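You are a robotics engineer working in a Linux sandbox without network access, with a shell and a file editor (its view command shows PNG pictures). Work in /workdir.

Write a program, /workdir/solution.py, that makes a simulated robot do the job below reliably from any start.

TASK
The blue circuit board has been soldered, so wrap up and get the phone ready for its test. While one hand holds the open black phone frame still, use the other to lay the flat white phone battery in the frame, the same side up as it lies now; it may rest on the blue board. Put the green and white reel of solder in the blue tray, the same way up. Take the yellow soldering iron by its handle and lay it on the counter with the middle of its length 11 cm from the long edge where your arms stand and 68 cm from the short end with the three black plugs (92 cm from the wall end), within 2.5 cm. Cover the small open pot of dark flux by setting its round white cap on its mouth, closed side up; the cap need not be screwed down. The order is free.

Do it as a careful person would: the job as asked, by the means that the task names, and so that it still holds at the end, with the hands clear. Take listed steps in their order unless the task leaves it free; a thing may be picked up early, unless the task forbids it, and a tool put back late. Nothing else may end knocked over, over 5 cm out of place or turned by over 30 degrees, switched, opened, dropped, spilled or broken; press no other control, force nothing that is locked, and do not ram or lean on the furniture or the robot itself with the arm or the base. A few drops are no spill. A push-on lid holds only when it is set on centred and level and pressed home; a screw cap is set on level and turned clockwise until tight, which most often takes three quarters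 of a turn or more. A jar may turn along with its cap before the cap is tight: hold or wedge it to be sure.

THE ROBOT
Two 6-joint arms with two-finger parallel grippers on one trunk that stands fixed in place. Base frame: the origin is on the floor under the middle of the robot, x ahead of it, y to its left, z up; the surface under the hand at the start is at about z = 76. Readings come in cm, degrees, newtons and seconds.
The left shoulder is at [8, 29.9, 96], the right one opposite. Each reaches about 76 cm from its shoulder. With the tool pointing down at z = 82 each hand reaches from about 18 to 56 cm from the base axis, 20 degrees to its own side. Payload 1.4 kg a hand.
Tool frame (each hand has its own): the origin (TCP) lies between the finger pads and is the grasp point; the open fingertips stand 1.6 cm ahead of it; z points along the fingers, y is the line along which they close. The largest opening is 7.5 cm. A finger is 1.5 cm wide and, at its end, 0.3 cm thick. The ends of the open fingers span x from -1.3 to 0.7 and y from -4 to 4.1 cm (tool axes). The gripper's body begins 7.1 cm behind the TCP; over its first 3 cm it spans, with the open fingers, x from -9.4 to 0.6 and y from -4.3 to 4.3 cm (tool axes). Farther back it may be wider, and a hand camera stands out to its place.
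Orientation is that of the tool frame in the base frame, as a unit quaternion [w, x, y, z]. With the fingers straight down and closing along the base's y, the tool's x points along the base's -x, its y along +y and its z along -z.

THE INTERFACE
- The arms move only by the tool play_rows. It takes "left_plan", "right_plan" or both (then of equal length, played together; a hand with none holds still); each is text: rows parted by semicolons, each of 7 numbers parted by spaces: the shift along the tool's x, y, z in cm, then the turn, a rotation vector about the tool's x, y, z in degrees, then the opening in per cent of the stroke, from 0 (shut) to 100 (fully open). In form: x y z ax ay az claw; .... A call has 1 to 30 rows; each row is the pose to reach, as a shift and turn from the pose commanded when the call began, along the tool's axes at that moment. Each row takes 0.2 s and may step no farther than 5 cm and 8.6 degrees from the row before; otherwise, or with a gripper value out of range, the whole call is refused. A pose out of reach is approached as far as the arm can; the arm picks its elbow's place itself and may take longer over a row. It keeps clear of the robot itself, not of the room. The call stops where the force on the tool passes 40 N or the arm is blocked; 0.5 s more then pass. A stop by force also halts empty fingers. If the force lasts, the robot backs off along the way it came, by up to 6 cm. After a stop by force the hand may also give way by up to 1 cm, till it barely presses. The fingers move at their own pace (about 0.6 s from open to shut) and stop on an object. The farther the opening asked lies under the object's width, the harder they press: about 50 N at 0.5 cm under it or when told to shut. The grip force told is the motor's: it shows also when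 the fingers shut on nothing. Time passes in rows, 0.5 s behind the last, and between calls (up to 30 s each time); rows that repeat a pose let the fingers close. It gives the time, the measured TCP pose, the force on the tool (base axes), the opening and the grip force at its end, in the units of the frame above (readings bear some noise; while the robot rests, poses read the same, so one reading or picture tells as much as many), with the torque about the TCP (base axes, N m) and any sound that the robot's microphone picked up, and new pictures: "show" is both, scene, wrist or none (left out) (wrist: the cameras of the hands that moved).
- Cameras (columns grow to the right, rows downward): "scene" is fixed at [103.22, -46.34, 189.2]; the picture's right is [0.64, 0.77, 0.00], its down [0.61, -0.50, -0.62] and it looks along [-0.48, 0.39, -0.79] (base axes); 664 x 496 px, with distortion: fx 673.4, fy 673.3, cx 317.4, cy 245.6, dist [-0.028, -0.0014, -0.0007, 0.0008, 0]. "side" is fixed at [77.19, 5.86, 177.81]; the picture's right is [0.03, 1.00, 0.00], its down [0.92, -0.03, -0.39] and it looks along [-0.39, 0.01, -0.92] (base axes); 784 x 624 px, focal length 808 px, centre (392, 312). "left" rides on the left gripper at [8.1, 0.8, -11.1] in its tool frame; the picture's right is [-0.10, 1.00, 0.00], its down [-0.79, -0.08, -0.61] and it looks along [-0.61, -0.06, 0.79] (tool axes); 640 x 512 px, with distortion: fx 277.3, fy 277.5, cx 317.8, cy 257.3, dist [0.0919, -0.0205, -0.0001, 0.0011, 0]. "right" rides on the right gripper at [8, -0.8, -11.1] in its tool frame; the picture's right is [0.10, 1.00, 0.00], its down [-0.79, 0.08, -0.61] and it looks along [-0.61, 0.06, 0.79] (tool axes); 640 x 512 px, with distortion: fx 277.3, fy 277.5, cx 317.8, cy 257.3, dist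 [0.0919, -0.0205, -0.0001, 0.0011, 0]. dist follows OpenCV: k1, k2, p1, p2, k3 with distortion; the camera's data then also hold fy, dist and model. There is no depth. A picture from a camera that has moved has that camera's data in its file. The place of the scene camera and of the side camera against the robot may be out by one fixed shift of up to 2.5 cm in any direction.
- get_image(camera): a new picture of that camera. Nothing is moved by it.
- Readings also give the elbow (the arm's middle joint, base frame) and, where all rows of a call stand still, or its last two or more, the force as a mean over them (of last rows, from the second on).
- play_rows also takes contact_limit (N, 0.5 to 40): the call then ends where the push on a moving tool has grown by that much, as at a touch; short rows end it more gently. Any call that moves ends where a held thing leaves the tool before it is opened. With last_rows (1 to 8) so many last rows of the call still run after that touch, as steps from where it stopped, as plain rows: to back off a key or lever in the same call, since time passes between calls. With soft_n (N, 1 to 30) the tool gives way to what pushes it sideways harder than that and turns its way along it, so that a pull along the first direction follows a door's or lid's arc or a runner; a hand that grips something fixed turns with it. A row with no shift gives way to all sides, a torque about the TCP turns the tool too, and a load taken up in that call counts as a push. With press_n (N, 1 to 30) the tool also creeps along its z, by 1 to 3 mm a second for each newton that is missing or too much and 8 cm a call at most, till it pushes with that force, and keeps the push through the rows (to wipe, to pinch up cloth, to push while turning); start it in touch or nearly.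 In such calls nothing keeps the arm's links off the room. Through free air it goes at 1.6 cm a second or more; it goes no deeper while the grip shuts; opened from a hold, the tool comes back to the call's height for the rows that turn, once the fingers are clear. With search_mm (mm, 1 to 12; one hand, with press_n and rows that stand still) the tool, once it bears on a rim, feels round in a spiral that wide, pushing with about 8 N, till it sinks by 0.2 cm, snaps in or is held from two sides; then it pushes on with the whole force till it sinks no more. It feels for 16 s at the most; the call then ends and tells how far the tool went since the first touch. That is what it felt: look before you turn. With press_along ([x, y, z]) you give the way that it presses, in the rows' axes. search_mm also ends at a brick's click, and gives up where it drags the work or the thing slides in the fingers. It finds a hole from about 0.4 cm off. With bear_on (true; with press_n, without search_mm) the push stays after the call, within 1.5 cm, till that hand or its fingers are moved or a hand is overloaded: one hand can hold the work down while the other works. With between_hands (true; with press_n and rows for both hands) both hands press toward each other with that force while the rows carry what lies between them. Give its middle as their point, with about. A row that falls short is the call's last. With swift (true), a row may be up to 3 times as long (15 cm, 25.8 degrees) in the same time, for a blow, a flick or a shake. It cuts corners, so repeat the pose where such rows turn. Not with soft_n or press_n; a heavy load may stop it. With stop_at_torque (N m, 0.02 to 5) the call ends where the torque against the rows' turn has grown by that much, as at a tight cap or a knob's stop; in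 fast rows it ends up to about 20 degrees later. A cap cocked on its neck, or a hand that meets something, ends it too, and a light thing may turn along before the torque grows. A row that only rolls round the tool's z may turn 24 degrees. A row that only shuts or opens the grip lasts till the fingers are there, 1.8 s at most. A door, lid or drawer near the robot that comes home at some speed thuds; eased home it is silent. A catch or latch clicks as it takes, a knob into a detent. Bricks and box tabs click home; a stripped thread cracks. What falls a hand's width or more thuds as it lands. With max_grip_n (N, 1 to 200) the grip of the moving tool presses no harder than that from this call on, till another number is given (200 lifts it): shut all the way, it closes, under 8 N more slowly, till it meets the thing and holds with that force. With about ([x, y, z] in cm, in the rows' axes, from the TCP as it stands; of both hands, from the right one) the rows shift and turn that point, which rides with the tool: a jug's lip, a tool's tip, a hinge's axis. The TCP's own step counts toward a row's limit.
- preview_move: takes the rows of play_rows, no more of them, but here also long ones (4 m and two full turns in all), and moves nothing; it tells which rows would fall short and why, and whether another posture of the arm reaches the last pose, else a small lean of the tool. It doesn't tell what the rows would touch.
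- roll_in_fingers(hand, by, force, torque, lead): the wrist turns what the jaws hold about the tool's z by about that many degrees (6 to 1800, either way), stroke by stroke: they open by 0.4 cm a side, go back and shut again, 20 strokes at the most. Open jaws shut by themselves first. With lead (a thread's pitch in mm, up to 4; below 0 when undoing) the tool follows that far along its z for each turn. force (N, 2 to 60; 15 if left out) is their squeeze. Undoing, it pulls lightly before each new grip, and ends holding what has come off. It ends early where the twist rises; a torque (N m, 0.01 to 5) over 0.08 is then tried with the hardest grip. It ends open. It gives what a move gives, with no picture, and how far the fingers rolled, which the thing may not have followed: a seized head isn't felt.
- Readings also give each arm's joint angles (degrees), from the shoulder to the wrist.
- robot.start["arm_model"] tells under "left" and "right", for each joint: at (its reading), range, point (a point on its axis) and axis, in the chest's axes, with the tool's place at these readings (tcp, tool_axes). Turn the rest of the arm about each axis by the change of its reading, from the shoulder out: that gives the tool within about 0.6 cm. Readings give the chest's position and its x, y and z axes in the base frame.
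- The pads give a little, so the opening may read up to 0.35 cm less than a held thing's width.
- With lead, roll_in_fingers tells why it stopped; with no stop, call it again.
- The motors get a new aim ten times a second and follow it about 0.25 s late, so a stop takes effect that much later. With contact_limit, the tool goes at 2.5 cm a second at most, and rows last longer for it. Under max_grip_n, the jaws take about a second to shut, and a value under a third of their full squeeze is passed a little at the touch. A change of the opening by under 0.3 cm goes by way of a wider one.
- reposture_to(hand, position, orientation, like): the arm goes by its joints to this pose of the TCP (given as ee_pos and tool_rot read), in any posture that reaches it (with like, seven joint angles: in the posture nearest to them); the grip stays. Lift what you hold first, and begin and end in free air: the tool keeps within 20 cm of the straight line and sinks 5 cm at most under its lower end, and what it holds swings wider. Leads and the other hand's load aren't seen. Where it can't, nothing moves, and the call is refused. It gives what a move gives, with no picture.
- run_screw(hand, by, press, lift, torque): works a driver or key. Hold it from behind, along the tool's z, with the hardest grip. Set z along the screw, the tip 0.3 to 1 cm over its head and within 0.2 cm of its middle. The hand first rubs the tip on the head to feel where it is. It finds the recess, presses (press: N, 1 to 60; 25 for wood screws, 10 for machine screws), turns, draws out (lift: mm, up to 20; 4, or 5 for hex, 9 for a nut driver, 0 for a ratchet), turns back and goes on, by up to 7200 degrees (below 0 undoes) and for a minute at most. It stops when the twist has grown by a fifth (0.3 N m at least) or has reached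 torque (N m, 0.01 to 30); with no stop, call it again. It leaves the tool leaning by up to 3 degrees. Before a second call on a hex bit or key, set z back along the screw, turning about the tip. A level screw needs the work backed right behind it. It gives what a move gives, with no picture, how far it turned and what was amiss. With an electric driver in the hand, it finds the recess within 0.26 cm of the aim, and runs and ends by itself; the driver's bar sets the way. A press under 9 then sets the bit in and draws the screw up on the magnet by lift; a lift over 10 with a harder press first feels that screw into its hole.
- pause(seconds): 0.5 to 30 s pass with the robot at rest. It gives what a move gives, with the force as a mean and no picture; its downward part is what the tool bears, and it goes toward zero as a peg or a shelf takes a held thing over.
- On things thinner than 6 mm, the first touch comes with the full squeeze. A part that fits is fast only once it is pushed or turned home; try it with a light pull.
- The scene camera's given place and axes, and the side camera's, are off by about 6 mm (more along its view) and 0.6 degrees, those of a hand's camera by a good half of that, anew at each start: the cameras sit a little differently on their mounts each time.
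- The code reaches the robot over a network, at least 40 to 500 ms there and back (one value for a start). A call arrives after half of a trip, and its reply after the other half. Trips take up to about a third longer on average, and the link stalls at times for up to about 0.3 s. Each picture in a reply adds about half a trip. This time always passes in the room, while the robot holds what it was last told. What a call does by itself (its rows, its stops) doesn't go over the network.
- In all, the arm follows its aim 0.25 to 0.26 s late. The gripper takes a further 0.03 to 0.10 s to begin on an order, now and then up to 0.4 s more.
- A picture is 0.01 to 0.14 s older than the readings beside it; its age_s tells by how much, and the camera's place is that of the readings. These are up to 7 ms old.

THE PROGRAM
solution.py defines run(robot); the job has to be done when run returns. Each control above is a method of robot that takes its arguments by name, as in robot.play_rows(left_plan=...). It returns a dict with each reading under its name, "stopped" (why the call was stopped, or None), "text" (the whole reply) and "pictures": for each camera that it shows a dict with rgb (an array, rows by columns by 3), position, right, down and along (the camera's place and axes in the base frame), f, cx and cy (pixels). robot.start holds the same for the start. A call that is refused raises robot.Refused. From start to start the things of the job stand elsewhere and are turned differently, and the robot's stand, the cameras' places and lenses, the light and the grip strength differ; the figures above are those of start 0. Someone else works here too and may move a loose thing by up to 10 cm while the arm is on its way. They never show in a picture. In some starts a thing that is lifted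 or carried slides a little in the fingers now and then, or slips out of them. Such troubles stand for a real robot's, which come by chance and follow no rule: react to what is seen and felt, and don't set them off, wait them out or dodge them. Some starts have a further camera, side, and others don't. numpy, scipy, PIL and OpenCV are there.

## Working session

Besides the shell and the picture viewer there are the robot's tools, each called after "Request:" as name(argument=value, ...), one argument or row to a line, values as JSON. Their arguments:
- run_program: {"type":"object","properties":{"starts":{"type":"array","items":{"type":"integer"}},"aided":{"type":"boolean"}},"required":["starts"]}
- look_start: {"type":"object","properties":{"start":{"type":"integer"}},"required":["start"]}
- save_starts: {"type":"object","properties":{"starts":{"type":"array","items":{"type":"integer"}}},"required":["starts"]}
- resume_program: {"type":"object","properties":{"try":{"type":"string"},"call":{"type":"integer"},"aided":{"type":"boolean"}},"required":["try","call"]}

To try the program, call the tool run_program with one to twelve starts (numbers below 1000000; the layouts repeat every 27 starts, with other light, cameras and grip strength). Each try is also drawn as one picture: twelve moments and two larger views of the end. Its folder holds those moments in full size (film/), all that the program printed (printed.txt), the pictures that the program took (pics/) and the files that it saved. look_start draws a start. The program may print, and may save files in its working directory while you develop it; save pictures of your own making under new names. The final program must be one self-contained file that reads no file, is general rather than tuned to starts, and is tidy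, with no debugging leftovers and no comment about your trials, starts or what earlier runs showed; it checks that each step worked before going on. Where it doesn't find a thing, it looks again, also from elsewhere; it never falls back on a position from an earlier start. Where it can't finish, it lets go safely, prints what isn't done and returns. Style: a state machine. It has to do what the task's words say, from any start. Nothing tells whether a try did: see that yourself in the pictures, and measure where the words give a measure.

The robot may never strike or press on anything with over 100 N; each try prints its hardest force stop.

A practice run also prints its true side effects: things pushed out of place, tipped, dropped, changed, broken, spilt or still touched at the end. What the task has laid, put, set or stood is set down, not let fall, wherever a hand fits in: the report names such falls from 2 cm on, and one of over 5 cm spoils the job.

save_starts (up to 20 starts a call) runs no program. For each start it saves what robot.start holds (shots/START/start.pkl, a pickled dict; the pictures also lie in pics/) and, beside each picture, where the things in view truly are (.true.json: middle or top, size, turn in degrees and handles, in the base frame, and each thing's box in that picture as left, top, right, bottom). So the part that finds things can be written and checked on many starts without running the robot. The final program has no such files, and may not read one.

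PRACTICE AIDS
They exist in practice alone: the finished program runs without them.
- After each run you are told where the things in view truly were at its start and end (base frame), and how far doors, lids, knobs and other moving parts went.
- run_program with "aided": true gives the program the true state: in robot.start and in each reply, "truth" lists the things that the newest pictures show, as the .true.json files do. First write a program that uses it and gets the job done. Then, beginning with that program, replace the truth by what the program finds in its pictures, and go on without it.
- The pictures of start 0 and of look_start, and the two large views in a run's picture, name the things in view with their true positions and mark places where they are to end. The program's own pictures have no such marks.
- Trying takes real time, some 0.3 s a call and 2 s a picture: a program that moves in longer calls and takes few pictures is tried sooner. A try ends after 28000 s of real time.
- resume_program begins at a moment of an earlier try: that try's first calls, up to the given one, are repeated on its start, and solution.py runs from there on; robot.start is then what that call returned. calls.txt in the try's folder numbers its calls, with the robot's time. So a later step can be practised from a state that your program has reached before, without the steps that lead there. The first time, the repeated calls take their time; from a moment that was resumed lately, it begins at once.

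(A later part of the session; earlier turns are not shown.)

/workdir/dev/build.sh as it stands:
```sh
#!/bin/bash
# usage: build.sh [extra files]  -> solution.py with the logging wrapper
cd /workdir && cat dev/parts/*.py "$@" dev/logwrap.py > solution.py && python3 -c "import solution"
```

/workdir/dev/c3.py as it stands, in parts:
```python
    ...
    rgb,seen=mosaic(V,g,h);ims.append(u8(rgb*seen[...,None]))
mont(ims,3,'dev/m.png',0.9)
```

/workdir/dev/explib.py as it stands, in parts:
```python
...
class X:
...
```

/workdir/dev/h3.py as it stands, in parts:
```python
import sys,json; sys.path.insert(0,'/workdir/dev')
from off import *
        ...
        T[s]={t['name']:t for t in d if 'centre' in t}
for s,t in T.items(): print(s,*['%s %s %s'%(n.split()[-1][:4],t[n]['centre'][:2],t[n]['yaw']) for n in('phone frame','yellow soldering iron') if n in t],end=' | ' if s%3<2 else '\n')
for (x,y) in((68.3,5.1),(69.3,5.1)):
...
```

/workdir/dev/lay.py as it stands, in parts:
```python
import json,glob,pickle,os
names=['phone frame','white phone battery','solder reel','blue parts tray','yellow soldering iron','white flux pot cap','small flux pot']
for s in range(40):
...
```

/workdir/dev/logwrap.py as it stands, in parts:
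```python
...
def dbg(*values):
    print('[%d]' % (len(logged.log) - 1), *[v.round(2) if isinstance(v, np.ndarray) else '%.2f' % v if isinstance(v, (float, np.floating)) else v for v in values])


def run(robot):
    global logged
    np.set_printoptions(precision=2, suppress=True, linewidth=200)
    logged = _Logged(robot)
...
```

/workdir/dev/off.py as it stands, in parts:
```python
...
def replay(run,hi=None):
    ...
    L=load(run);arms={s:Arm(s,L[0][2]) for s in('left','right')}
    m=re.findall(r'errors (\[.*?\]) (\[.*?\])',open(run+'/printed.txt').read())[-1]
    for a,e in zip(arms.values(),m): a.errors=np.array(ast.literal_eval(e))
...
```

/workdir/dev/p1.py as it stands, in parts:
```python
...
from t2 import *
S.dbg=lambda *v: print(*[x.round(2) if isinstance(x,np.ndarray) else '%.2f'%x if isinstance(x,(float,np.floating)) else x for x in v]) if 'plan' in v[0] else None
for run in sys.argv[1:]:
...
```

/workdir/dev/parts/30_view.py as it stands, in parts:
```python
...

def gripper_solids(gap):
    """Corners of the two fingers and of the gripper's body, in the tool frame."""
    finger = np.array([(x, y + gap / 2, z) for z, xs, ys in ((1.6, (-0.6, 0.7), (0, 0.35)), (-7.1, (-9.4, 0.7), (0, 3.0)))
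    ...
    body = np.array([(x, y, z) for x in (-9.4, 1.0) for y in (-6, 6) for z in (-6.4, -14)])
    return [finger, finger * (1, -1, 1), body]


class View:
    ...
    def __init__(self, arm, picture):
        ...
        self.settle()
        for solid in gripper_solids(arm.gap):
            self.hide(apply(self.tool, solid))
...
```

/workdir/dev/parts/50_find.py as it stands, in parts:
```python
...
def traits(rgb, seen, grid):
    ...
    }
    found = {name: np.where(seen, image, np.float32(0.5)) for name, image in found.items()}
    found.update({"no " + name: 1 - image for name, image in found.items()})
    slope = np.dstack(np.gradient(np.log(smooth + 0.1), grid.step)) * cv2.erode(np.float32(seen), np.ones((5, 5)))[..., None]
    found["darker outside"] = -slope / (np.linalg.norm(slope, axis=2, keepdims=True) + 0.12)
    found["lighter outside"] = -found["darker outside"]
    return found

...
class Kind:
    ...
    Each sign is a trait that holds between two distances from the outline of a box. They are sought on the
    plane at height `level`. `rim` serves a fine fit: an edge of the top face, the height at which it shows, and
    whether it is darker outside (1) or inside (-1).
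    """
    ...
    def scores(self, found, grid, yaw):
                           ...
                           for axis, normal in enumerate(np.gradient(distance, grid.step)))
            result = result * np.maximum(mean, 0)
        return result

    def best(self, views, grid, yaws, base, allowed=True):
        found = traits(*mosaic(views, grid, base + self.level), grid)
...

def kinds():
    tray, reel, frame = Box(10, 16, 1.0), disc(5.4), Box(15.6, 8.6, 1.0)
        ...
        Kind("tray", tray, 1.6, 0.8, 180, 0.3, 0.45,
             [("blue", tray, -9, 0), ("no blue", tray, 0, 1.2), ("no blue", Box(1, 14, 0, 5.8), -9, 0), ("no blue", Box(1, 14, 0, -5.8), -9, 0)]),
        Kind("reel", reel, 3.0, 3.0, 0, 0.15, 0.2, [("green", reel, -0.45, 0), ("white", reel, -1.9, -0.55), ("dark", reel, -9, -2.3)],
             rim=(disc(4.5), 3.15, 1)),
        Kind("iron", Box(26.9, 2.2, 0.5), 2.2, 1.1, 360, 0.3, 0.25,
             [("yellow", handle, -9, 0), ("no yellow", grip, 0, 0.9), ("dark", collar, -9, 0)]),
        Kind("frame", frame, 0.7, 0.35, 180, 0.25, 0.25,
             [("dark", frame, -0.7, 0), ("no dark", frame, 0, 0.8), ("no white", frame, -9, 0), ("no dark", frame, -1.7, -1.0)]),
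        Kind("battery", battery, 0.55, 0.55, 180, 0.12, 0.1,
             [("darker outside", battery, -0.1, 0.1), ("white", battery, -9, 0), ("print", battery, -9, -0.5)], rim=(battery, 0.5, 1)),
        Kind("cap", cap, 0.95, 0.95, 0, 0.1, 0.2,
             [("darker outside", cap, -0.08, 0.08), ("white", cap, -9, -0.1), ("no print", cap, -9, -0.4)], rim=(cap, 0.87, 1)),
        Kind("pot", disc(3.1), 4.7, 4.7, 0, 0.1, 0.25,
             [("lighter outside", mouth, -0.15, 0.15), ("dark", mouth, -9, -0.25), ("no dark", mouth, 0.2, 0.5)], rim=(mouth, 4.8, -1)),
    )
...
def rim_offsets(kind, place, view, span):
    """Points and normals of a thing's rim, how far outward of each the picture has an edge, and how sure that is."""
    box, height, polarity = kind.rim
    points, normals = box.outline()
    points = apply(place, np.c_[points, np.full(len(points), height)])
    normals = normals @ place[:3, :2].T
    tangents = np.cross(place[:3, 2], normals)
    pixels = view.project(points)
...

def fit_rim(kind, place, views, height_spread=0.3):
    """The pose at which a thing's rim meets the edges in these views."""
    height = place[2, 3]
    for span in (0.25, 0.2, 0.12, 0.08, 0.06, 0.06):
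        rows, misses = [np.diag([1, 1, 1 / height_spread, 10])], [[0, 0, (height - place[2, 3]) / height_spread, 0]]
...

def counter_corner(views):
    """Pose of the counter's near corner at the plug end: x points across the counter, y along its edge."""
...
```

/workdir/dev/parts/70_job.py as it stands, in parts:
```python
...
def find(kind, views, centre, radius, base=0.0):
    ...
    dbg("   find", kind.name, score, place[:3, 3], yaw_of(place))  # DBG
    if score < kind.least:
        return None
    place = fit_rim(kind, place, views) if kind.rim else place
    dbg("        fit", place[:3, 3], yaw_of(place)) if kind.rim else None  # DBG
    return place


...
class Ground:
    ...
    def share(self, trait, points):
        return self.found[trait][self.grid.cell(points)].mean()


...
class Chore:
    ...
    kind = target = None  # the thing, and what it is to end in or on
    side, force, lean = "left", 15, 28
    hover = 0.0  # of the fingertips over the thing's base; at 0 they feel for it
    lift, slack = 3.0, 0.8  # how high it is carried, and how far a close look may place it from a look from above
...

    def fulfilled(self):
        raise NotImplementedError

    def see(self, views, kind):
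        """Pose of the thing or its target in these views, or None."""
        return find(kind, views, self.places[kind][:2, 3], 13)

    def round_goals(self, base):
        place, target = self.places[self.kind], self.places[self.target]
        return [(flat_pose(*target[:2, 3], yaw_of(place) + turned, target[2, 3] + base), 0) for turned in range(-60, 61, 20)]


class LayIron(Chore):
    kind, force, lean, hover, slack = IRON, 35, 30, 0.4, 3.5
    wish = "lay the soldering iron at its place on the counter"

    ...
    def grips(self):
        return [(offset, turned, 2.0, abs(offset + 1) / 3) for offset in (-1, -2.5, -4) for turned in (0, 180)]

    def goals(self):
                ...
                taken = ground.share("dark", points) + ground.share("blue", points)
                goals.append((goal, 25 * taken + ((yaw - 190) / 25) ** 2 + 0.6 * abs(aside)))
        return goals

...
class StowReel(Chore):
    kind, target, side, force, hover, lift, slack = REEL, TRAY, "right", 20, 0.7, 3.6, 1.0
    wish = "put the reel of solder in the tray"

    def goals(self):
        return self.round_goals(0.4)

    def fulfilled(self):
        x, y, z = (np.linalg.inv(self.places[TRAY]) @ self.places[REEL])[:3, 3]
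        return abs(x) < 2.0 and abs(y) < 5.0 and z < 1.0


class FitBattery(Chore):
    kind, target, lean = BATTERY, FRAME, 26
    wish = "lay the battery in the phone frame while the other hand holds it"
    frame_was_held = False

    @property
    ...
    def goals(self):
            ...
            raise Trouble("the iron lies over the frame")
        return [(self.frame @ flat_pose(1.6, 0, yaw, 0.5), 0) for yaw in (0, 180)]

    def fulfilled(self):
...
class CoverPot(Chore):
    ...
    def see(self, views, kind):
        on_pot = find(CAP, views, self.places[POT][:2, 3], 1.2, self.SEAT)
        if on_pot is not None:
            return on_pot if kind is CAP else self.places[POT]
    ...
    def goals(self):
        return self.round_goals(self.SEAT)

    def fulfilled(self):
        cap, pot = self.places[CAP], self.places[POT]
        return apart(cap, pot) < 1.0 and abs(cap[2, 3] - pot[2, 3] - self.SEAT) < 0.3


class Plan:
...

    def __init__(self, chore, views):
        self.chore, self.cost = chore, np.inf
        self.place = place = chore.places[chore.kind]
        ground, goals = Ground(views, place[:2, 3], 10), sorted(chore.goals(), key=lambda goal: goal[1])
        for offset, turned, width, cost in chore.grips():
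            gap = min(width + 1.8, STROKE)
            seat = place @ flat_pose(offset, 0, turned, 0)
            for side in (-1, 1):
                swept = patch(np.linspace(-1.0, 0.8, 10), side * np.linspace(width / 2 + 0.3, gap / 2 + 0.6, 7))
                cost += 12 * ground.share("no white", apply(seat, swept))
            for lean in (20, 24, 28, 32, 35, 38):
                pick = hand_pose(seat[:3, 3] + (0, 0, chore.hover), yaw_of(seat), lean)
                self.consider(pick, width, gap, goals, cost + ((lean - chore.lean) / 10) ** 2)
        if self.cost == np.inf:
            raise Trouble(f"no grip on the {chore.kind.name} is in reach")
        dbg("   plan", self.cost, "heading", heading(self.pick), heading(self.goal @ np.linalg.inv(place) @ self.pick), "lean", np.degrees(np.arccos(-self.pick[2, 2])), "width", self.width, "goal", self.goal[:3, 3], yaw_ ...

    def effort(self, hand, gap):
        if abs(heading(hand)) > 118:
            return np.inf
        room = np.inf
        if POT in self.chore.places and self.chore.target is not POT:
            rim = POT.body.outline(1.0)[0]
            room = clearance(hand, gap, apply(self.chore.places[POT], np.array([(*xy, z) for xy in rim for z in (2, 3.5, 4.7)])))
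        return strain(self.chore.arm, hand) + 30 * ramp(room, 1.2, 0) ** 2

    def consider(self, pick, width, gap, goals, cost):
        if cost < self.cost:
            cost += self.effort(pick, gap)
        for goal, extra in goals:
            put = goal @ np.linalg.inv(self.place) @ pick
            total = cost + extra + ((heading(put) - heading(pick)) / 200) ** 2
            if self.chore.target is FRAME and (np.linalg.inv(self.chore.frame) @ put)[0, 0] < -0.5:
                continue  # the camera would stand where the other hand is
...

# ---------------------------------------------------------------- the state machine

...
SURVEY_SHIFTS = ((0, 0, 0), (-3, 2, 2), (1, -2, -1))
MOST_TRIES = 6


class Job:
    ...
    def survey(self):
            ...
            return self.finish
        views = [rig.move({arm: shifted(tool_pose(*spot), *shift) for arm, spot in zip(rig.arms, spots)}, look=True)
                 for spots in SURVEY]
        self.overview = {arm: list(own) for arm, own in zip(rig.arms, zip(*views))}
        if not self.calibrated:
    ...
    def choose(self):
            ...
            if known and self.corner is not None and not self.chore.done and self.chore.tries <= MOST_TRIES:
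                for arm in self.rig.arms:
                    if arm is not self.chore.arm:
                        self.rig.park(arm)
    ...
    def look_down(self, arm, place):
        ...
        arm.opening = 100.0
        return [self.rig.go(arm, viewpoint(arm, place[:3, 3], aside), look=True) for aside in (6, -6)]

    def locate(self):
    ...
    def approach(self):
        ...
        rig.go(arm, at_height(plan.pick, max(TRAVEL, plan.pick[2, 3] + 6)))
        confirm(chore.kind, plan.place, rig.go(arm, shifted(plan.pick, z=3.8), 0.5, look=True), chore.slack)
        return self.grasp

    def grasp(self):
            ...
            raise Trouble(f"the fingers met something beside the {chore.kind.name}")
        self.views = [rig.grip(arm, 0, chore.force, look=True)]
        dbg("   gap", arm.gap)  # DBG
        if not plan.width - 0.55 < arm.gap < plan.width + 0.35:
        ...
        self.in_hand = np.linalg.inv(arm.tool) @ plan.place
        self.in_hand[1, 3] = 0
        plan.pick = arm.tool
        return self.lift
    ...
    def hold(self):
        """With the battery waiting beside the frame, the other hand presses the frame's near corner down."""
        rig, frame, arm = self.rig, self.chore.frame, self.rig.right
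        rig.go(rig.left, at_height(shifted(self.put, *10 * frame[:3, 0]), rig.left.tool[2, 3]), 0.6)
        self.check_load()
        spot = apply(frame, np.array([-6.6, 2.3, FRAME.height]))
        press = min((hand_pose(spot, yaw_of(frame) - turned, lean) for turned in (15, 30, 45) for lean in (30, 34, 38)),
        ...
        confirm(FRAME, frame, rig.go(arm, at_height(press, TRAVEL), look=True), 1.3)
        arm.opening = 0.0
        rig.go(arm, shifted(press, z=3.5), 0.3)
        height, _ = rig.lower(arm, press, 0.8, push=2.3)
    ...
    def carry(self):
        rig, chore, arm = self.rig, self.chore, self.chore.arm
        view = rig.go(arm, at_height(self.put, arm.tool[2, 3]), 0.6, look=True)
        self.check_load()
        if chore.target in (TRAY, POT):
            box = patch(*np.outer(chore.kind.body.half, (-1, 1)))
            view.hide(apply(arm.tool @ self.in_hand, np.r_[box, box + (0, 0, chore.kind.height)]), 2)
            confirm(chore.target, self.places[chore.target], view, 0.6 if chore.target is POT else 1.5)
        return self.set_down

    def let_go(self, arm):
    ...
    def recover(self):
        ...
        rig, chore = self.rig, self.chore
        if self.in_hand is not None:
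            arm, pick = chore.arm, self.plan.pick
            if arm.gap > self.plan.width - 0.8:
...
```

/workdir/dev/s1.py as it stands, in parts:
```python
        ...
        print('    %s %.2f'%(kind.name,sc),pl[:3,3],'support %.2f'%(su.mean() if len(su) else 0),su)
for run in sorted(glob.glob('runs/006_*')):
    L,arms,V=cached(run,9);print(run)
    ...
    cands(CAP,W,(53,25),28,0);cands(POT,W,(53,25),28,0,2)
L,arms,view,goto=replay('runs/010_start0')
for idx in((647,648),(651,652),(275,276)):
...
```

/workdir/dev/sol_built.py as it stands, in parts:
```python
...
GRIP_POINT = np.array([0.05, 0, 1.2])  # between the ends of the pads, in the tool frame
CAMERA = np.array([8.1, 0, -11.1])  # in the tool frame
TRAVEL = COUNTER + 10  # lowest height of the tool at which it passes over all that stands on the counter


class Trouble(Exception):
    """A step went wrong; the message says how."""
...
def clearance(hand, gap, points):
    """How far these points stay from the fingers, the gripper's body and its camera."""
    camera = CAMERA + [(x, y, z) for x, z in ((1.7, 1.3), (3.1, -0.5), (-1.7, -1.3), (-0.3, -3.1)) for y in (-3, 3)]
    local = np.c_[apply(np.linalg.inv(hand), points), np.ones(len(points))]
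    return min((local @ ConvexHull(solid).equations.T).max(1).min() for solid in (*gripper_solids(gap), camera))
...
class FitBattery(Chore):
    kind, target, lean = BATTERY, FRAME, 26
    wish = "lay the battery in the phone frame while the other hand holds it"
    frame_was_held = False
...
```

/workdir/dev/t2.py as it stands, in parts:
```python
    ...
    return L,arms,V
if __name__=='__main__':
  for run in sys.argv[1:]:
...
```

```bash
cd /workdir; git init -q dev 2>/dev/null; cd dev; printf '*.png\n*.pkl\n__pycache__\nsol_built.py\n' > .gitignore; git add -A >/dev/null; git -c user.name=a -c user.email=a@b commit -qm "first full state machine"; cd ..
python3 - <<'EOF'
import re
def sub(path,old,new,count=1):
    s=open(path).read();assert old in s,(path,old);open(path,'w').write(s.replace(old,new,count))
F='dev/parts/50_find.py'
sub(F,'''    found = {name: np.where(seen, image, np.float32(0.5)) for name, image in found.items()}
    found.update({"no " + name: 1 - image for name, image in found.items()})
    slope = np.dstack(np.gradient(np.log(smooth + 0.1), grid.step)) * cv2.erode(np.float32(seen), np.ones((5, 5)))[..., None]
''','''    found.update({"no " + name: 1 - image for name, image in found.items()})
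    found["seen"] = cv2.erode(np.float32(seen), np.ones((3, 3)))
    found = {name: image * found["seen"] for name, image in found.items()}
    slope = np.dstack(np.gradient(np.log(smooth + 0.1), grid.step)) * cv2.erode(found["seen"], np.ones((3, 3)))[..., None]
''')
sub(F,'''            result = result * np.maximum(mean, 0)
''','''            seen = cv2.filter2D(found["seen"], -1, area)
            result = result * np.maximum(mean + 0.4 * np.maximum(0.7 - seen, 0), 0) / np.maximum(seen, 0.7)
''')
s=open(F).read()
a=s.index('    def best(self, views');b=s.index('def kinds():')
s=s[:a]+'''    def peaks(self, views, grid, yaws, base, allowed, count=1):
        """Scores and poses of the best fits."""
        found = traits(*mosaic(views, grid, base + self.level), grid)
        scores = np.array([self.scores(found, grid, yaw) * allowed for yaw in yaws])
        for _ in range(count):
            index, *cell = np.unravel_index(scores.argmax(), scores.shape)
            x, y = grid.place(*cell)
            yield scores.max(), flat_pose(x, y, yaws[index], COUNTER + base)
            scores = scores * (np.hypot(grid.x - x, grid.y - y) > self.body.half[1])

    def search(self, views, centre, radius, base=0.0):
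        """Score and pose of the best fit within this radius, for a thing that stands `base` over the counter."""
        grid = Grid.around(centre, radius + self.reach, self.step)
        yaw_step = np.degrees(2 * self.step / (self.reach - 1.5))
        yaws = np.arange(0, self.period, yaw_step) if self.period else [0]
        fits = []
        for _, place in self.peaks(views, grid, yaws, base, np.hypot(grid.x - centre[0], grid.y - centre[1]) <= radius, 3):
            fine = Grid.around(place[:2, 3], 0.6 + self.reach, self.step / 2.5)
            near = yaw_of(place) + np.linspace(-0.8, 0.8, 9) * yaw_step if self.period else [0]
            score, place = next(self.peaks(views, fine, near, base, np.hypot(fine.x - place[0, 3], fine.y - place[1, 3]) <= 0.6))
            if self.rim:
                place = fit_rim(self, place, views)
                score *= rim_support(self, place, views)
            fits.append((score, place))
        return max(fits, key=lambda fit: fit[0])


'''+s[b:]
open(F,'w').write(s)
sub(F,'''plane at height `level`. `rim` serves a fine fit: an edge of the top face, the height at which it shows, and
    whether it is darker outside (1) or inside (-1).''','''plane at height `level`. `rim` serves a fine fit: an outline, the heights at which its near and its far side
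    show, and whether it is darker outside (1) or inside (-1).''')
sub(F,'[("blue", tray, -9, 0), ("no blue"','[("blue", tray, -2, 0), ("no blue"')
sub(F,'rim=(disc(4.5), 3.15, 1)','rim=(disc(4.5), 3.15, 3.15, 1)')
sub(F,'("no dark", frame, -1.7, -1.0)]),','("no dark", frame, -1.7, -1.0)],\n             rim=(frame, 0.1, 0.65, -1)),')
sub(F,'rim=(battery, 0.5, 1)','rim=(battery, 0.5, 0.5, 1)')
sub(F,'rim=(cap, 0.87, 1)','rim=(cap, 0.87, 0.87, 1)')
sub(F,'rim=(mouth, 4.8, -1)','rim=(mouth, 4.8, 4.8, -1)')
sub(F,'''    box, height, polarity = kind.rim
    points, normals = box.outline()
    points = apply(place, np.c_[points, np.full(len(points), height)])
    normals = normals @ place[:3, :2].T
''','''    box, near, far, polarity = kind.rim
    points, normals = box.outline()
    facing = (normals * (apply(np.linalg.inv(place), view.camera[:3, 3])[:2] - points)).sum(1) > 0
    points, normals = apply(place, np.c_[points, np.where(facing, near, far)]), normals @ place[:3, :2].T
''')
sub(F,'''def counter_corner(views):''','''def rim_support(kind, place, views):
    """The share of a thing's rim at which these views have an edge."""
    seen, met = 0, 0
    for view in views:
        points, _, offsets, weight = rim_offsets(kind, place, view, 0.06)
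        clear = view.sample(np.float32(view.clear), view.project(points))[:, 0] > 0.99
        if clear.mean() > 0.4:
            seen, met = seen + clear.sum(), met + (clear & (weight > 2) & (np.abs(offsets) < 0.08)).sum()
    return met / max(seen, 0.8 * len(points))


def counter_corner(views):''')
sub(F,"def fit_rim(kind, place, views, height_spread=0.3):","def fit_rim(kind, place, views):")
sub(F,"    height = place[2, 3]\n    for span in (0.25","    height, height_spread = place[2, 3], 0.3 if len(views) > 1 else 0.003\n    for span in (0.25")
EOF
cat > dev/s2.py <<'EOF'
import sys; sys.path.insert(0,'/workdir/dev')
from t2 import *
NAME={'tray':'blue parts tray','reel':'solder reel','iron':'yellow soldering iron','frame':'phone frame','battery':'white phone battery','cap':'white flux pot cap','pot':'small flux pot'}
def show(k,W,c,r,base=0):
    t=time.time();s,p=k.search(W,c,r,base);print('%s %.2f %s %.0f (%.1fs)'%(k.name,s,p[:3,3].round(2),yaw_of(p),time.time()-t),end=' | ');return p
if __name__=='__main__':
  for run in sorted(glob.glob('runs/006_*'))[:3]:
    L,arms,V=cached(run,9);print(run)
    for k in(TRAY,REEL,IRON,FRAME,BATTERY,CAP,POT):
        side='right' if k in(TRAY,REEL) else 'left';show(k,[v for v in V if v.arm.side==side],(53,25 if side=='left' else -26),28)
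    print()
  L,arms,view,goto=replay('runs/010_start0')
  for k,idx,c,r in((IRON,(12,13),(59,10),13),(IRON,(15,),(59,10),4),(TRAY,(47,48),(46,-11),13),(TRAY,(47,48),(50,-50),13),(REEL,(49,50),(52,-28),13),(REEL,(52,),(52,-28),3),(FRAME,(273,274),(51,19),13),(FRAME,(297,),(51,19),3),(FRAME,(315,),(51,19),3),(BATTERY,(275,276),(46,33),13),(BATTERY,(278,),(46,33),3),(CAP,(275,276),(46,44),13),(POT,(647,648),(57,33),13),(POT,(278,),(57,33),3),(CAP,(654,),(60.6,41),3)):
    print(idx,end=' ');show(k,[view(i) for i in idx],c,r);print()
EOF
python3 dev/s2.py
```

```text
runs/006_start0
tray 0.81 [ 46.87 -11.67  76.  ] 1 (2.6s) | reel 0.53 [ 52.35 -27.9   76.04] 0 (0.6s) | iron 0.93 [59.51 10.69 76.  ] 121 (5.5s) | frame 0.37 [50.78 18.8  76.  ] 89 (4.7s) | battery 0.64 [46.48 33.42 76.01] 71 (10.9s) | cap 0.82 [45.94 44.55 76.  ] 0 (0.8s) | pot 0.64 [56.88 33.34 76.06] 0 (0.8s) | 
runs/006_start1
tray 0.84 [ 40.03 -17.25  76.  ] -1 (2.8s) | reel 0.53 [ 45.21 -35.    76.03] 0 (0.6s) | iron 0.92 [52.91  4.93 76.  ] 121 (6.2s) | frame 0.36 [44.2  13.18 76.01] 88 (3.9s) | battery 0.66 [41.6  27.71 75.97] 46 (9.3s) | cap 0.85 [39.52 38.93 75.98] 0 (0.8s) | pot 0.70 [53.5  30.79 76.02] -0 (0.8s) | 
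runs/006_start10
tray 0.78 [ 51.07 -17.79  76.  ] -1 (2.5s) | reel 0.56 [ 58.99 -45.4   75.98] 0 (0.8s) | iron 0.92 [63.83  4.39 76.  ] 120 (7.4s) | frame 0.35 [55.11 12.75 75.96] 88 (5.9s) | battery 0.43 [50.85 26.61 76.13] 53 (12.2s) | cap 0.86 [50.51 38.52 75.98] 0 (0.9s) | pot 0.52 [64.41 28.11 76.02] 0 (0.8s) | 
(12, 13) iron 0.93 [59.63 10.69 76.  ] 121 (5.4s) | 
(15,) iron 0.91 [60.83  9.73 76.  ] 122 (4.4s) | 
(47, 48) tray 0.83 [ 46.83 -11.67  76.  ] -1 (2.8s) | 
(47, 48) tray 0.11 [ 59.17 -41.19  76.  ] 83 (2.7s) | 
(49, 50) reel 0.82 [ 52.25 -27.87  76.18] 0 (0.3s) | 
(52,) reel 0.34 [ 52.41 -27.94  76.  ] 0 (0.2s) | 
(273, 274) frame 0.39 [50.79 18.78 76.13] 89 (3.9s) | 
(297,) frame 0.13 [50.91 19.34 76.  ] 89 (2.9s) | 
(315,) frame 0.09 [51.49 20.21 76.  ] 89 (2.9s) | 
(275, 276) battery 0.59 [46.38 33.36 76.06] 71 (4.5s) | 
(278,) battery 0.50 [46.54 33.68 76.  ] 71 (3.0s) | 
(275, 276) cap 0.86 [45.85 44.48 76.04] 0 (0.4s) | 
(647, 648) pot 0.79 [56.71 33.31 76.34] 0 (0.4s) | 
(278,) pot 0.43 [57.05 33.67 76.  ] 0 (0.3s) | 
(654,) cap 0.33 [61.1 41.9 76. ] -0 (0.3s) | bash: git: command not found
bash: git: command not found
```

```bash
cd /workdir; mkdir -p dev/bak; cp -r dev/parts dev/bak/v1
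python3 - <<'EOF'
def sub(path,old,new,count=1):
    s=open(path).read();assert old in s,(path,old);open(path,'w').write(s.replace(old,new,count))
F='dev/parts/50_find.py'
sub(F,"        for _, place in self.peaks(views, grid, yaws, base, np.hypot(grid.x - centre[0], grid.y - centre[1]) <= radius, 3):\n",
"        allowed = np.hypot(grid.x - centre[0], grid.y - centre[1]) <= radius\n        for _, place in self.peaks(views, grid, yaws, base, allowed, 1 if self.period else 4):\n")
sub(F,'1.1, 360, 0.3, 0.25,','1.1, 360, 0.3, 0.45,')
sub(F,'0.35, 180, 0.25, 0.25,','0.35, 180, 0.25, 0.14,')
sub(F,'0.55, 180, 0.12, 0.1,','0.55, 180, 0.12, 0.15,')
sub(F,'0.95, 0, 0.1, 0.2,','0.95, 0, 0.1, 0.38,')
sub(F,'4.7, 0, 0.1, 0.25,','4.7, 0, 0.1, 0.28,')
F='dev/parts/30_view.py'
sub(F,'''def gripper_solids(gap):
    """Corners of the two fingers and of the gripper's body, in the tool frame."""''','''CAMERA = np.array([8.1, 0, -11.1])  # in the tool frame


def hand_solids(gap):
    """Corners of the two fingers, the gripper's body and its camera, in the tool frame."""''')
sub(F,'''    return [finger, finger * (1, -1, 1), body]''','''    camera = CAMERA + [(x, y, z) for x, z in ((1.7, 1.3), (3.1, -0.5), (-1.7, -1.3), (-0.3, -3.1)) for y in (-3, 3)]
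    return [finger, finger * (1, -1, 1), body, camera]''')
sub(F,"gripper_solids(arm.gap):","hand_solids(arm.gap)[:3]:")
EOF
cat > dev/parts/60_rig.py <<'EOF'


# ---------------------------------------------------------------- motion

STROKE = 7.5  # widest opening of the fingers
GRIP_POINT = np.array([0.05, 0, 1.2])  # between the ends of the pads, in the tool frame
TRAVEL = COUNTER + 10  # lowest height of the tool at which it passes over all that stands on the counter


class Trouble(Exception):
    """A step went wrong; the message says how."""


def wrap(angle, period=360):
    return (angle + period / 2) % period - period / 2


def heading(tool):
    return np.degrees(np.arctan2(-tool[0, 1], tool[1, 1]))


def at_height(transform, z):
    return shifted(transform, z=z - transform[2, 3])


def apart(first, second):
    """Level distance between two poses."""
    return np.linalg.norm(first[:2, 3] - second[:2, 3])


def hand_pose(point, yaw, lean, roll=0.0, gap=0.0):
    """The grip point stands over this point, and the lower fingertip reaches down to its height."""
    hand = tool_pose(point, yaw, lean, roll) @ pose(-GRIP_POINT)
    return shifted(hand, z=point[2] - apply(hand, np.array([0.6, -np.sign(roll) * gap / 2, 1.6]))[2])


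def strain(arm, hand):
    """How near this pose brings the arm to its limits; infinite if it is out of reach."""
    joints, short = arm.joints_for(hand)
    room = np.degrees(np.minimum(joints - arm.limits[:, 0], arm.limits[:, 1] - joints)) - (0, 0, 12, 0, 0, 0)
    return np.inf if short > 0.05 or room.min() < 3 else np.sum((8 / room) ** 2)


def hand_points(hand, gap):
    """Points all over a hand."""
    shares = np.linspace(0, 1, 5)[:, None, None, None]
    return apply(hand, np.vstack([(solid + shares * (solid[:, None] - solid)).reshape(-1, 3) for solid in hand_solids(gap)]))


def clearance(hand, gap, points):
    """How far these points stay from a hand."""
    local = np.c_[apply(np.linalg.inv(hand), points), np.ones(len(points))]
    return min((local @ ConvexHull(solid).equations.T).max(1).min() for solid in hand_solids(gap))


def viewpoint(arm, point, aside, height=22):
    """A pose from which the hand's camera looks down on this point, as steeply as the arm's reach allows."""
    yaw = np.degrees(np.arctan2(*(point - arm.points[0])[1::-1]))
    for lean in range(0, 50, 4):
        back = height * np.tan(np.radians(lean + 18))
        target = tool_pose(apply(flat_pose(*point[:2], yaw), np.array([-back, aside, height])), yaw, lean) @ pose(-CAMERA)
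        if strain(arm, target) < 0.3:
            break
    return target


class Rig:
    """Moves the arms to true poses, feels for contact and takes pictures."""

    def __init__(self, robot):
        self.robot = robot
        self.arms = self.left, self.right = [Arm(side, robot.start) for side in ("left", "right")]

    def play(self, rows, **options):
        plans = {arm.side + "_plan": "; ".join(" ".join(f"{value:.3f}" for value in (*row, arm.opening)) for row in rows[arm])
                 for arm in rows}
        try:
            reply = self.robot.play_rows(**plans, **options)
        except self.robot.Refused as refusal:
            raise Trouble(f"a move was refused: {refusal}") from refusal
        for arm in self.arms:
            arm.update(reply)
        if reply["stopped"]:
            raise Trouble(f"a move was stopped: {reply['stopped']}")
        return reply

    def look(self, *arms):
        """Views from these hands, once they are at rest."""
        for _ in range(4):
            before = [np.r_[arm.joints, arm.gap / 20] for arm in arms]
            reply = self.play({arm: np.zeros((1, 6)) for arm in arms}, show="wrist")
            if np.abs(np.subtract(before, [np.r_[arm.joints, arm.gap / 20] for arm in arms])).max() < 0.03:
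                break
        return [View(arm, reply["pictures"][arm.side]) for arm in arms]

    def move(self, targets, pace=1.0, share=1.0):
        """Take each arm straight to its target, or that share of the way."""
        ways = {arm: pose_vector(np.linalg.inv(arm.read) @ arm.reading_for(target)) * np.repeat([1, 180 / np.pi], 3) * share
                for arm, target in targets.items()}
        length = max(max(np.linalg.norm(way[:3]) / 4, np.linalg.norm(way[3:]) / 8) for way in ways.values())
        count = min(int(length / pace) + 1, 30)
        self.play({arm: np.outer(np.arange(1, count + 1) / count, way) for arm, way in ways.items()})

    def go(self, arm, target, pace=1.0):
        """Move one arm, turning the way that its wrist allows."""
        swing = heading(target) - heading(arm.tool)
        if abs(swing) > 150:
            self.move({arm: pose_about(arm.tool[:3, 3], (0, 0, np.radians(swing / 2))) @ arm.tool}, pace)
        self.move({arm: target}, pace)

    def rise(self, arm, z):
        """Go straight up to this height; near the counter in short steps at first, as the joints come free one by one."""
        start = arm.tool
        for _ in range(20):
            height = arm.tool[2, 3]
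            if height > z - 0.5:
                break
            creeping = height < min(start[2, 3] + 0.5, TRAVEL - 3)
            self.move({arm: at_height(start, height + 0.6 if creeping else z)}, 0.4)
            dbg("      rise", arm.tool[:3, 3] - start[:3, 3])  # DBG

    def grip(self, arm, gap, force=200):
        arm.opening = 100 * min(gap / STROKE, 1)
        self.play({arm: np.zeros((3, 6))}, max_grip_n=force)

    def lower(self, arm, target, depth, push=1.1):
        """Go down through the target, by this depth at most, until something bears the hand.

        The joints are soft, so the hand presses by as much as it lags behind its command: `push` cm here.
        Gives the height over the target at which the hand came to rest, and its lag.
        """
        lag = 0.0
        for step in range(40):
            height = arm.tool[2, 3] - target[2, 3]
            if height < -depth or lag > push + ramp(height, 0.5, 1.2):
                return height, lag
            stride, share = np.clip(height - 1.2, 0.3, 1.0), 1.0 if apart(arm.tool, target) > 0.35 else 0.6
            self.move({arm: at_height(target, arm.tool[2, 3] - stride / share)}, share=share)
            sunk = height - (arm.tool[2, 3] - target[2, 3])
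            lag = 0.0 if sunk > 0.6 * stride else lag + stride - sunk
            dbg("      lower", arm.tool[:3, 3] - target[:3, 3], "lag", lag, "ang", difference(arm.tool, target)[1])  # DBG
            if apart(arm.tool, target) > 2:
                break
        raise Trouble("the hand was hindered on its way down")

    def touch(self, arm, target, depth):
        """Lower the hand until it rests lightly on something. Gives its height over the target then."""
        height, lag = self.lower(arm, target, depth)
        self.move({arm: shifted(arm.tool, z=lag)})
        return height

    def park(self, arm):
        self.rise(arm, TRAVEL)
        arm.opening = 100.0
        self.go(arm, tool_pose((36, np.copysign(34, arm.points[0][1]), 97)))
EOF
python3 - <<'EOF'
def sub(path,old,new,count=1):
    s=open(path).read();assert old in s,(path,old);open(path,'w').write(s.replace(old,new,count))
F='/workdir/dev/parts/70_job.py'
sub(F,'''    if score < kind.least:
        return None
    place = fit_rim(kind, place, views) if kind.rim else place
    dbg("        fit", place[:3, 3], yaw_of(place)) if kind.rim else None  # DBG
    return place
''','''    return place if score >= kind.least else None
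''')
sub(F,'''        return self.found[trait][self.grid.cell(points)].mean()
''','''        """How much of this trait there is at those of the points that were seen."""
        cells = self.grid.cell(points)
        return self.found[trait][cells].sum() / (self.found["seen"][cells].sum() + 1)
''')
sub(F,'''    side, force, lean = "left", 15, 28
''','''    side, force, lean, rolls = "left", 15, 28, (0,)
    litter = "no white"  # the trait of what the fingertips should not come down on
''')
sub(F,'''    def fulfilled(self):
        raise NotImplementedError

''','''    def fulfilled(self):
        raise NotImplementedError

    def crowding(self, hand, gap):
        """The cost of coming near other things with the hand in this pose."""
        if POT not in self.places or self.target is POT:
            return 0
        pot = np.array([(*xy, z) for xy in POT.body.outline(1.0)[0] for z in (2, 3.5, POT.height)])
        return 30 * ramp(clearance(hand, gap, apply(self.places[POT], pot)), 1.2, 0) ** 2

    def check_target(self, view):
        """Make sure, with the thing held over its target, that the target is still there."""

''')
sub(F,'''    kind, force, lean, hover, slack = IRON, 35, 30, 0.4, 3.5
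''','''    kind, force, lean, rolls, litter, hover, slack = IRON, 35, 30, (0, 8, 16), "dark", 0.4, 3.5
''')
sub(F,'''abs(offset + 1) / 3) for offset in (-1, -2.5, -4) for turned''','''abs(offset + 1) / 3) for offset in (0, -1, -2.5, -4) for turned''')
sub(F,'''                goals.append((goal, 25 * taken + ((yaw - 190) / 25) ** 2 + 0.6 * abs(aside)))
''','''                cost = 25 * taken + ((yaw - 190) / 25) ** 2 + 0.6 * abs(aside)
                goals += [(goal @ pose_about(np.array([0, 0, 1.1]), (np.radians(spin), 0, 0)), cost + abs(spin) / 40)
                          for spin in range(-24, 25, 8)]
''')
sub(F,'''    kind, target, side, force, hover, lift, slack = REEL, TRAY, "right", 20, 0.7, 3.6, 1.0
''','''    kind, target, side, force, litter, hover, lift, slack = REEL, TRAY, "right", 20, "blue", 0.7, 3.6, 1.0
''')
sub(F,'''        return self.round_goals(0.4)

''','''        return self.round_goals(0.4)

    def check_target(self, view):
        floor = apply(self.places[TRAY], patch(np.linspace(-4, 4, 17), np.linspace(-5, 5, 21)))
        dbg("   tray", Ground([view], floor.mean(0), 8).share("blue", floor))  # DBG
        if Ground([view], floor.mean(0), 8).share("blue", floor) < 0.8:
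            raise Trouble("the tray is no longer where it was")

''')
sub(F,'''    frame_was_held = False
''','''    press, frame_was_held = None, False
''')
sub(F,'''        return [(self.frame @ flat_pose(1.6, 0, yaw, 0.5), 0) for yaw in (0, 180)]
''','''        # The other hand presses on the frame's end, swung outward to leave room.
        spot = apply(self.frame, np.array([-7.1, 1.0, FRAME.height]))
        self.press = hand_pose(spot, np.clip(yaw_of(self.frame) - 90, -20, 10), 28, 33)
        return [(self.frame @ flat_pose(along, 0, yaw, 0.5), along - 1.6) for yaw in (0, 180) for along in (1.6, 2.3)]

    def crowding(self, hand, gap):
        near = apart(hand, self.frame) < 4
        other_hand = 20 * ramp(clearance(hand, gap, hand_points(self.press, 0)), 2.5, 0) ** 2 if near else 0
        return super().crowding(hand, gap) + other_hand
''')
sub(F,'''        on_pot = find(CAP, views, self.places[POT][:2, 3], 1.2, self.SEAT)
''','''        on_pot = find(CAP, views, self.places[POT][:2, 3], 1.5, self.SEAT)
''')
sub(F,'''        return self.round_goals(self.SEAT)

''','''        return self.round_goals(self.SEAT)

    def check_target(self, view):
        confirm(POT, self.places[POT], view, 0.8)

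''')
s=open(F).read()
a=s.index('    def __init__(self, chore, views):');b=s.index('# ---------------------------------------------------------------- the state machine')
s=s[:a]+'''    def __init__(self, chore, views):
        self.chore, self.cost, self.place = chore, np.inf, chore.places[chore.kind]
        goals = sorted(chore.goals(), key=lambda goal: goal[1])
        for cost, pick, width, gap in sorted(self.picks(views), key=lambda option: option[0]):
            cost += self.effort(pick, gap) if cost < self.cost else 0
            for goal, extra in goals:
                put = goal @ np.linalg.inv(self.place) @ pick
                total = cost + extra + ((heading(put) - heading(pick)) / 200) ** 2 + (4 * put[2, 1]) ** 2
                if total < self.cost and (total := total + self.effort(put, min(width + 1.2, STROKE))) < self.cost:
                    self.cost, self.pick, self.goal, self.width, self.gap = total, pick, goal, width, gap
        if self.cost == np.inf:
            raise Trouble(f"no grip on the {chore.kind.name} is in reach")
        put = self.goal @ np.linalg.inv(self.place) @ self.pick  # DBG
        dbg("   plan", self.cost, "heading", heading(self.pick), heading(put), "lean", np.degrees(np.arcsin(-self.pick[2, 0])), "roll", np.degrees(np.arcsin([self.pick[2, 1], put[2, 1]])), "width", self.width, "offset", (np.linalg.inv(self.place) @ self.pick @ np.r_[GRIP_POINT, 1])[0], "goal", self.goal[:3, 3], yaw_of(self.goal))  # DBG

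    def picks(self, views):
        """Cost, pose of the hand, width of the thing and opening of the fingers for each way to take it."""
        chore, ground = self.chore, Ground(views, self.place[:2, 3], 10)
        for offset, turned, width, cost in chore.grips():
            gap, seat = min(width + 1.8, STROKE), self.place @ flat_pose(offset, 0, turned, 0)
            for side in (-1, 1):
                swept = patch(np.linspace(-1.0, 0.8, 10), side * np.linspace(width / 2 + 0.3, gap / 2 + 0.6, 7))
                cost += 12 * ground.share(chore.litter, apply(seat, swept))
            for lean in (20, 24, 28, 32, 35, 38):
                for roll in chore.rolls:
                    pick = hand_pose(seat[:3, 3] + (0, 0, chore.hover), yaw_of(seat), lean, roll, gap)
                    yield cost + ((lean - chore.lean) / 10) ** 2 + (roll / 10) ** 2, pick, width, gap

    def effort(self, hand, gap):
        return np.inf if abs(heading(hand)) > 118 else strain(self.chore.arm, hand) + self.chore.crowding(hand, gap)


'''+s[b:]
open(F,'w').write(s)
sub(F,"MOST_TRIES = 6\n","MOST_TRIES = 6\nMOST_TRIES = 3  # DBG\n")
sub(F,'''        views = [rig.move({arm: shifted(tool_pose(*spot), *shift) for arm, spot in zip(rig.arms, spots)}, look=True)
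                 for spots in SURVEY]
''','''        views = []
        for arm in rig.arms:
            rig.park(arm)
        for spots in SURVEY:
            rig.move({arm: shifted(tool_pose(*spot), *shift) for arm, spot in zip(rig.arms, spots)}, 0.8)
            views.append(rig.look(*rig.arms))
''')
sub(F,'''        return [self.rig.go(arm, viewpoint(arm, place[:3, 3], aside), look=True) for aside in (6, -6)]
''','''        views = []
        for aside in (6, -6):
            self.rig.go(arm, viewpoint(arm, place[:3, 3], aside), 0.8)
            views += self.rig.look(arm)
        return views
''')
sub(F,'''        confirm(chore.kind, plan.place, rig.go(arm, shifted(plan.pick, z=3.8), 0.5, look=True), chore.slack)
''','''        rig.go(arm, shifted(plan.pick, z=3.8), 0.5)
        confirm(chore.kind, plan.place, *rig.look(arm), chore.slack)
''')
sub(F,'''        self.views = [rig.grip(arm, 0, chore.force, look=True)]
''','''        rig.grip(arm, 0, chore.force)
        self.views = rig.look(arm)
''')
sub(F,'''        self.in_hand[1, 3] = 0
''','''        self.in_hand[1, 3] -= apply(self.in_hand, np.array([0, 0, chore.kind.height / 2]))[1]  # the fingers centre it
''')
s=open(F).read()
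a=s.index('        spot = apply(frame, np.array([-6.6');b=s.index('        arm.opening = 0.0\n')
s=s[:a]+'''        rig.go(arm, at_height(press, TRAVEL + 2))
        confirm(FRAME, frame, *rig.look(arm), 1.2)
'''+s[b:]
open(F,'w').write(s)
sub(F,"rig, frame, arm = self.rig, self.chore.frame, self.rig.right","rig, frame, press, arm = self.rig, self.chore.frame, self.chore.press, self.rig.right")
sub(F,'''        view = rig.go(arm, at_height(self.put, arm.tool[2, 3]), 0.6, look=True)
        self.check_load()
        if chore.target in (TRAY, POT):
            box = patch(*np.outer(chore.kind.body.half, (-1, 1)))
            view.hide(apply(arm.tool @ self.in_hand, np.r_[box, box + (0, 0, chore.kind.height)]), 2)
            confirm(chore.target, self.places[chore.target], view, 0.6 if chore.target is POT else 1.5)
        return self.set_down
''','''        rig.go(arm, at_height(self.put, arm.tool[2, 3]), 0.6)
        view, = rig.look(arm)
        self.check_load()
        body = np.array([(*xy, z) for xy in chore.kind.body.outline(0.5)[0] for z in (0, chore.kind.height)])
        view.hide(apply(arm.tool @ self.in_hand, body), 3)
        chore.check_target(view)
        return self.set_down
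''')
sub(F,'''        if self.in_hand is not None:
            arm, pick''','''        if chore and chore.target is FRAME:
            rig.park(rig.right)
        if self.in_hand is not None:
            arm, pick''')
sub(F,"        for arm in self.rig.arms:\n                    if arm is not","        for arm in self.rig.arms:\n                    if arm is not")
EOF
dev/build.sh; sed -i "s/if 'plan' in v\[0\] else None/if 'plan' in v[0] else None/" dev/p1.py; python3 dev/p1.py runs/006_start{10,8,1,5,7} | grep -v "view leans"
```

```text
runs/006_start10
   plan 2.61 heading -55.15 14.64 lean 35.00 roll [ 6.55 -9.4 ] width 2.00 offset 0.00 goal [56.35 -5.5  76.04] -170.00
   plan 0.13 heading -0.00 -0.00 lean 28.00 roll [0. 0.] width 5.40 offset -0.00 goal [ 51.07 -17.79  76.4 ] 0.00
   plan 1.10 heading 52.78 -91.91 lean 28.00 roll [0. 0.] width 4.50 offset -0.00 goal [55.17 14.35 76.46] -91.91
   plan 0.37 heading -20.00 -0.00 lean 28.00 roll [0. 0.] width 3.45 offset -0.00 goal [64.41 28.11 80.22] 20.00
runs/006_start8
   plan 1.05 heading -58.74 10.60 lean 35.00 roll [0. 0.] width 2.00 offset 0.00 goal [56.29  1.19 76.  ] -169.40
   plan 0.11 heading -0.00 -0.00 lean 28.00 roll [0. 0.] width 5.40 offset -0.00 goal [ 51.13 -10.89  76.4 ] -0.00
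   plan 1.09 heading 7.38 -90.98 lean 28.00 roll [0. 0.] width 4.50 offset 0.00 goal [54.84 20.73 76.42] -90.98
   plan 0.14 heading -0.00 -0.00 lean 28.00 roll [0. 0.] width 3.45 offset -0.00 goal [61.12 35.98 80.27] 0.00
runs/006_start1
   plan 0.43 heading -58.74 10.00 lean 32.00 roll [0. 0.] width 2.00 offset -1.00 goal [45.3 -4.8 76. ] -170.00
   plan 0.18 heading -0.00 -0.00 lean 28.00 roll [0. 0.] width 5.40 offset -0.00 goal [ 40.03 -17.25  76.4 ] 0.00
   plan 0.72 heading 45.65 -91.70 lean 28.00 roll [0. 0.] width 4.50 offset 0.00 goal [44.25 14.78 76.51] -91.70
   plan 0.17 heading -0.00 -0.00 lean 28.00 roll [0. 0.] width 3.45 offset -0.00 goal [53.5  30.79 80.22] 0.00
runs/006_start5
   plan 0.34 heading -59.25 10.30 lean 32.00 roll [0. 0.] width 2.00 offset -1.00 goal [50.2   0.66 76.  ] -169.70
   plan 0.12 heading -0.00 -0.00 lean 28.00 roll [0. 0.] width 5.40 offset -0.00 goal [ 44.95 -11.73  76.4 ] 0.00
   plan 0.93 heading -11.61 -91.26 lean 28.00 roll [0. 0.] width 4.50 offset 0.00 goal [48.81 20.14 76.56] 88.74
   plan 0.30 heading -0.00 -0.00 lean 28.00 roll [0. 0.] width 3.45 offset -0.00 goal [49.85 35.62 80.18] 0.00
runs/006_start7
   plan 0.35 heading -59.25 9.55 lean 32.00 roll [0. 0.] width 2.00 offset -1.00 goal [51.51  0.7  76.  ] -170.45
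   plan 0.13 heading -0.00 -0.00 lean 28.00 roll [0. 0.] width 5.40 offset -0.00 goal [ 46.03 -11.79  76.4 ] -0.00
   plan 4.31 heading -9.76 -91.56 lean 32.00 roll [0. 0.] width 4.50 offset -0.70 goal [50.29 20.14 76.42] 88.44
   plan 0.12 heading -0.00 -0.00 lean 28.00 roll [0. 0.] width 3.45 offset -0.00 goal [55.95 37.19 80.12] 0.00
```

```bash
cd /workdir; cat > dev/k1.py <<'EOF'
import sys; sys.path.insert(0,'/workdir/dev')
from t2 import *
ims=[]
for run in sys.argv[1:]:
    L,arms,view,goto=replay(run)
    idx=[i for i,(n,k,o) in enumerate(L) if i and 'right' in o['pictures'] and 'left' in o['pictures']][:8]
    W=[view(i,'r') for i in idx];c=counter_corner(W);print(run,c[:3,3],yaw_of(c))
    g=Grid(28,60,-84,-50,0.08);rgb,seen=mosaic(W,g,0);im=u8(rgb*seen[...,None])
    r,cc=g.cell(c[:3,3]);cv2.drawMarker(im,(int(cc),int(r)),(0,0,255));ims.append(im)
    for w in W[-2:]: rgb,d=w.from_above(g,0);ims.append(u8(rgb*(d>0)[...,None]))
mont(ims,3,'dev/m.png',0.9)
EOF
python3 dev/k1.py runs/010_start1 runs/010_start0
```

```text
runs/010_start1 [ 33.41 -76.05  76.  ] -0.599999999999973
runs/010_start0 [ 41.35 -67.08  76.  ] 0.3000000000000291
```

View /workdir/dev/m.png

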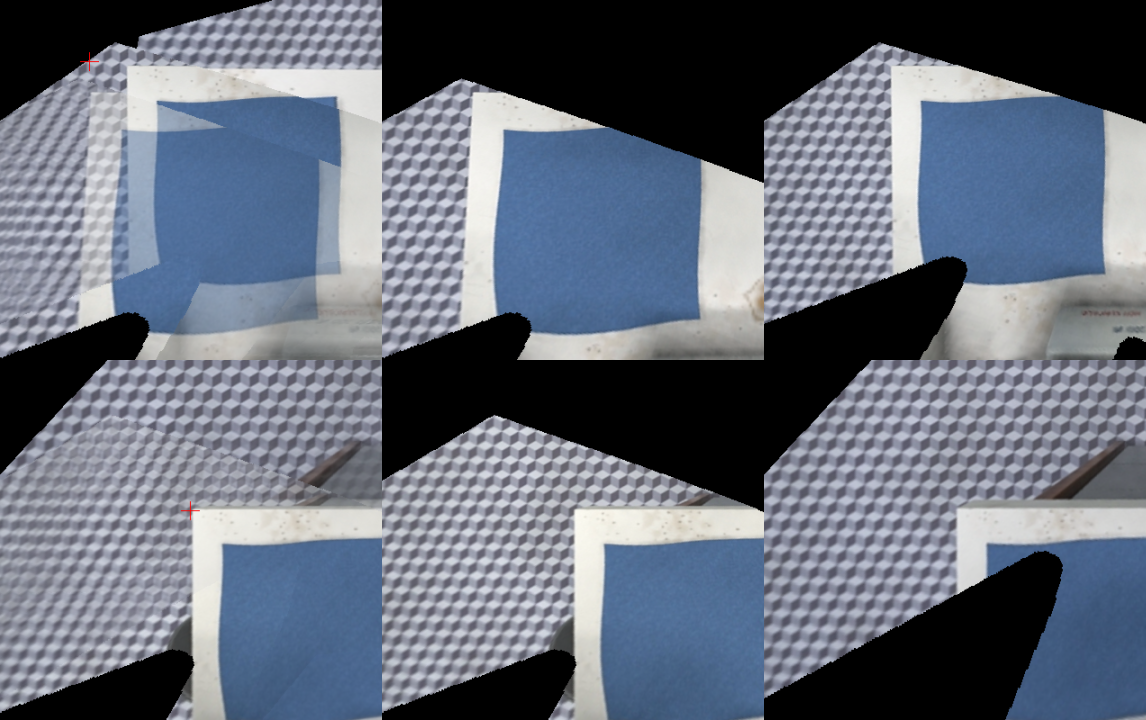

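```bash
cd /workdir; cat >> dev/logwrap.py <<'EOF'
        print("\n" * 0 + "." * 10)
EOF
python3 - <<'EOF'
s=open('/workdir/dev/logwrap.py').read()
s=s.replace('''    print('[%d]' % (len(logged.log) - 1), *[v.round(2) if isinstance(v, np.ndarray) else '%.2f' % v if isinstance(v, (float, np.floating)) else v for v in values])
''','''    _print('[%d]' % (len(logged.log) - 1), *[v.round(2) if isinstance(v, np.ndarray) else '%.2f' % v if isinstance(v, (float, np.floating)) else v for v in values], file=_trace, flush=True)


_print = print


def print(*values):
    dbg("!!", *values)
    _print('[%d]' % (len(logged.log) - 1), *values)
''').replace('''    global logged
''','''    global logged, _trace
    _trace = open("trace.txt", "w")
    cv2.setNumThreads(1)
''').replace('''        print("\\n" * 0 + "." * 10)
''','')
open('/workdir/dev/logwrap.py','w').write(s)
s=open('/workdir/dev/off.py').read()
s=s.replace("open(run+'/printed.txt').read()","open(run+('/trace.txt' if os.path.exists(run+'/trace.txt') else '/printed.txt')).read()")
open('/workdir/dev/off.py','w').write(s)
EOF
dev/build.sh
```

```text
(no output)
```

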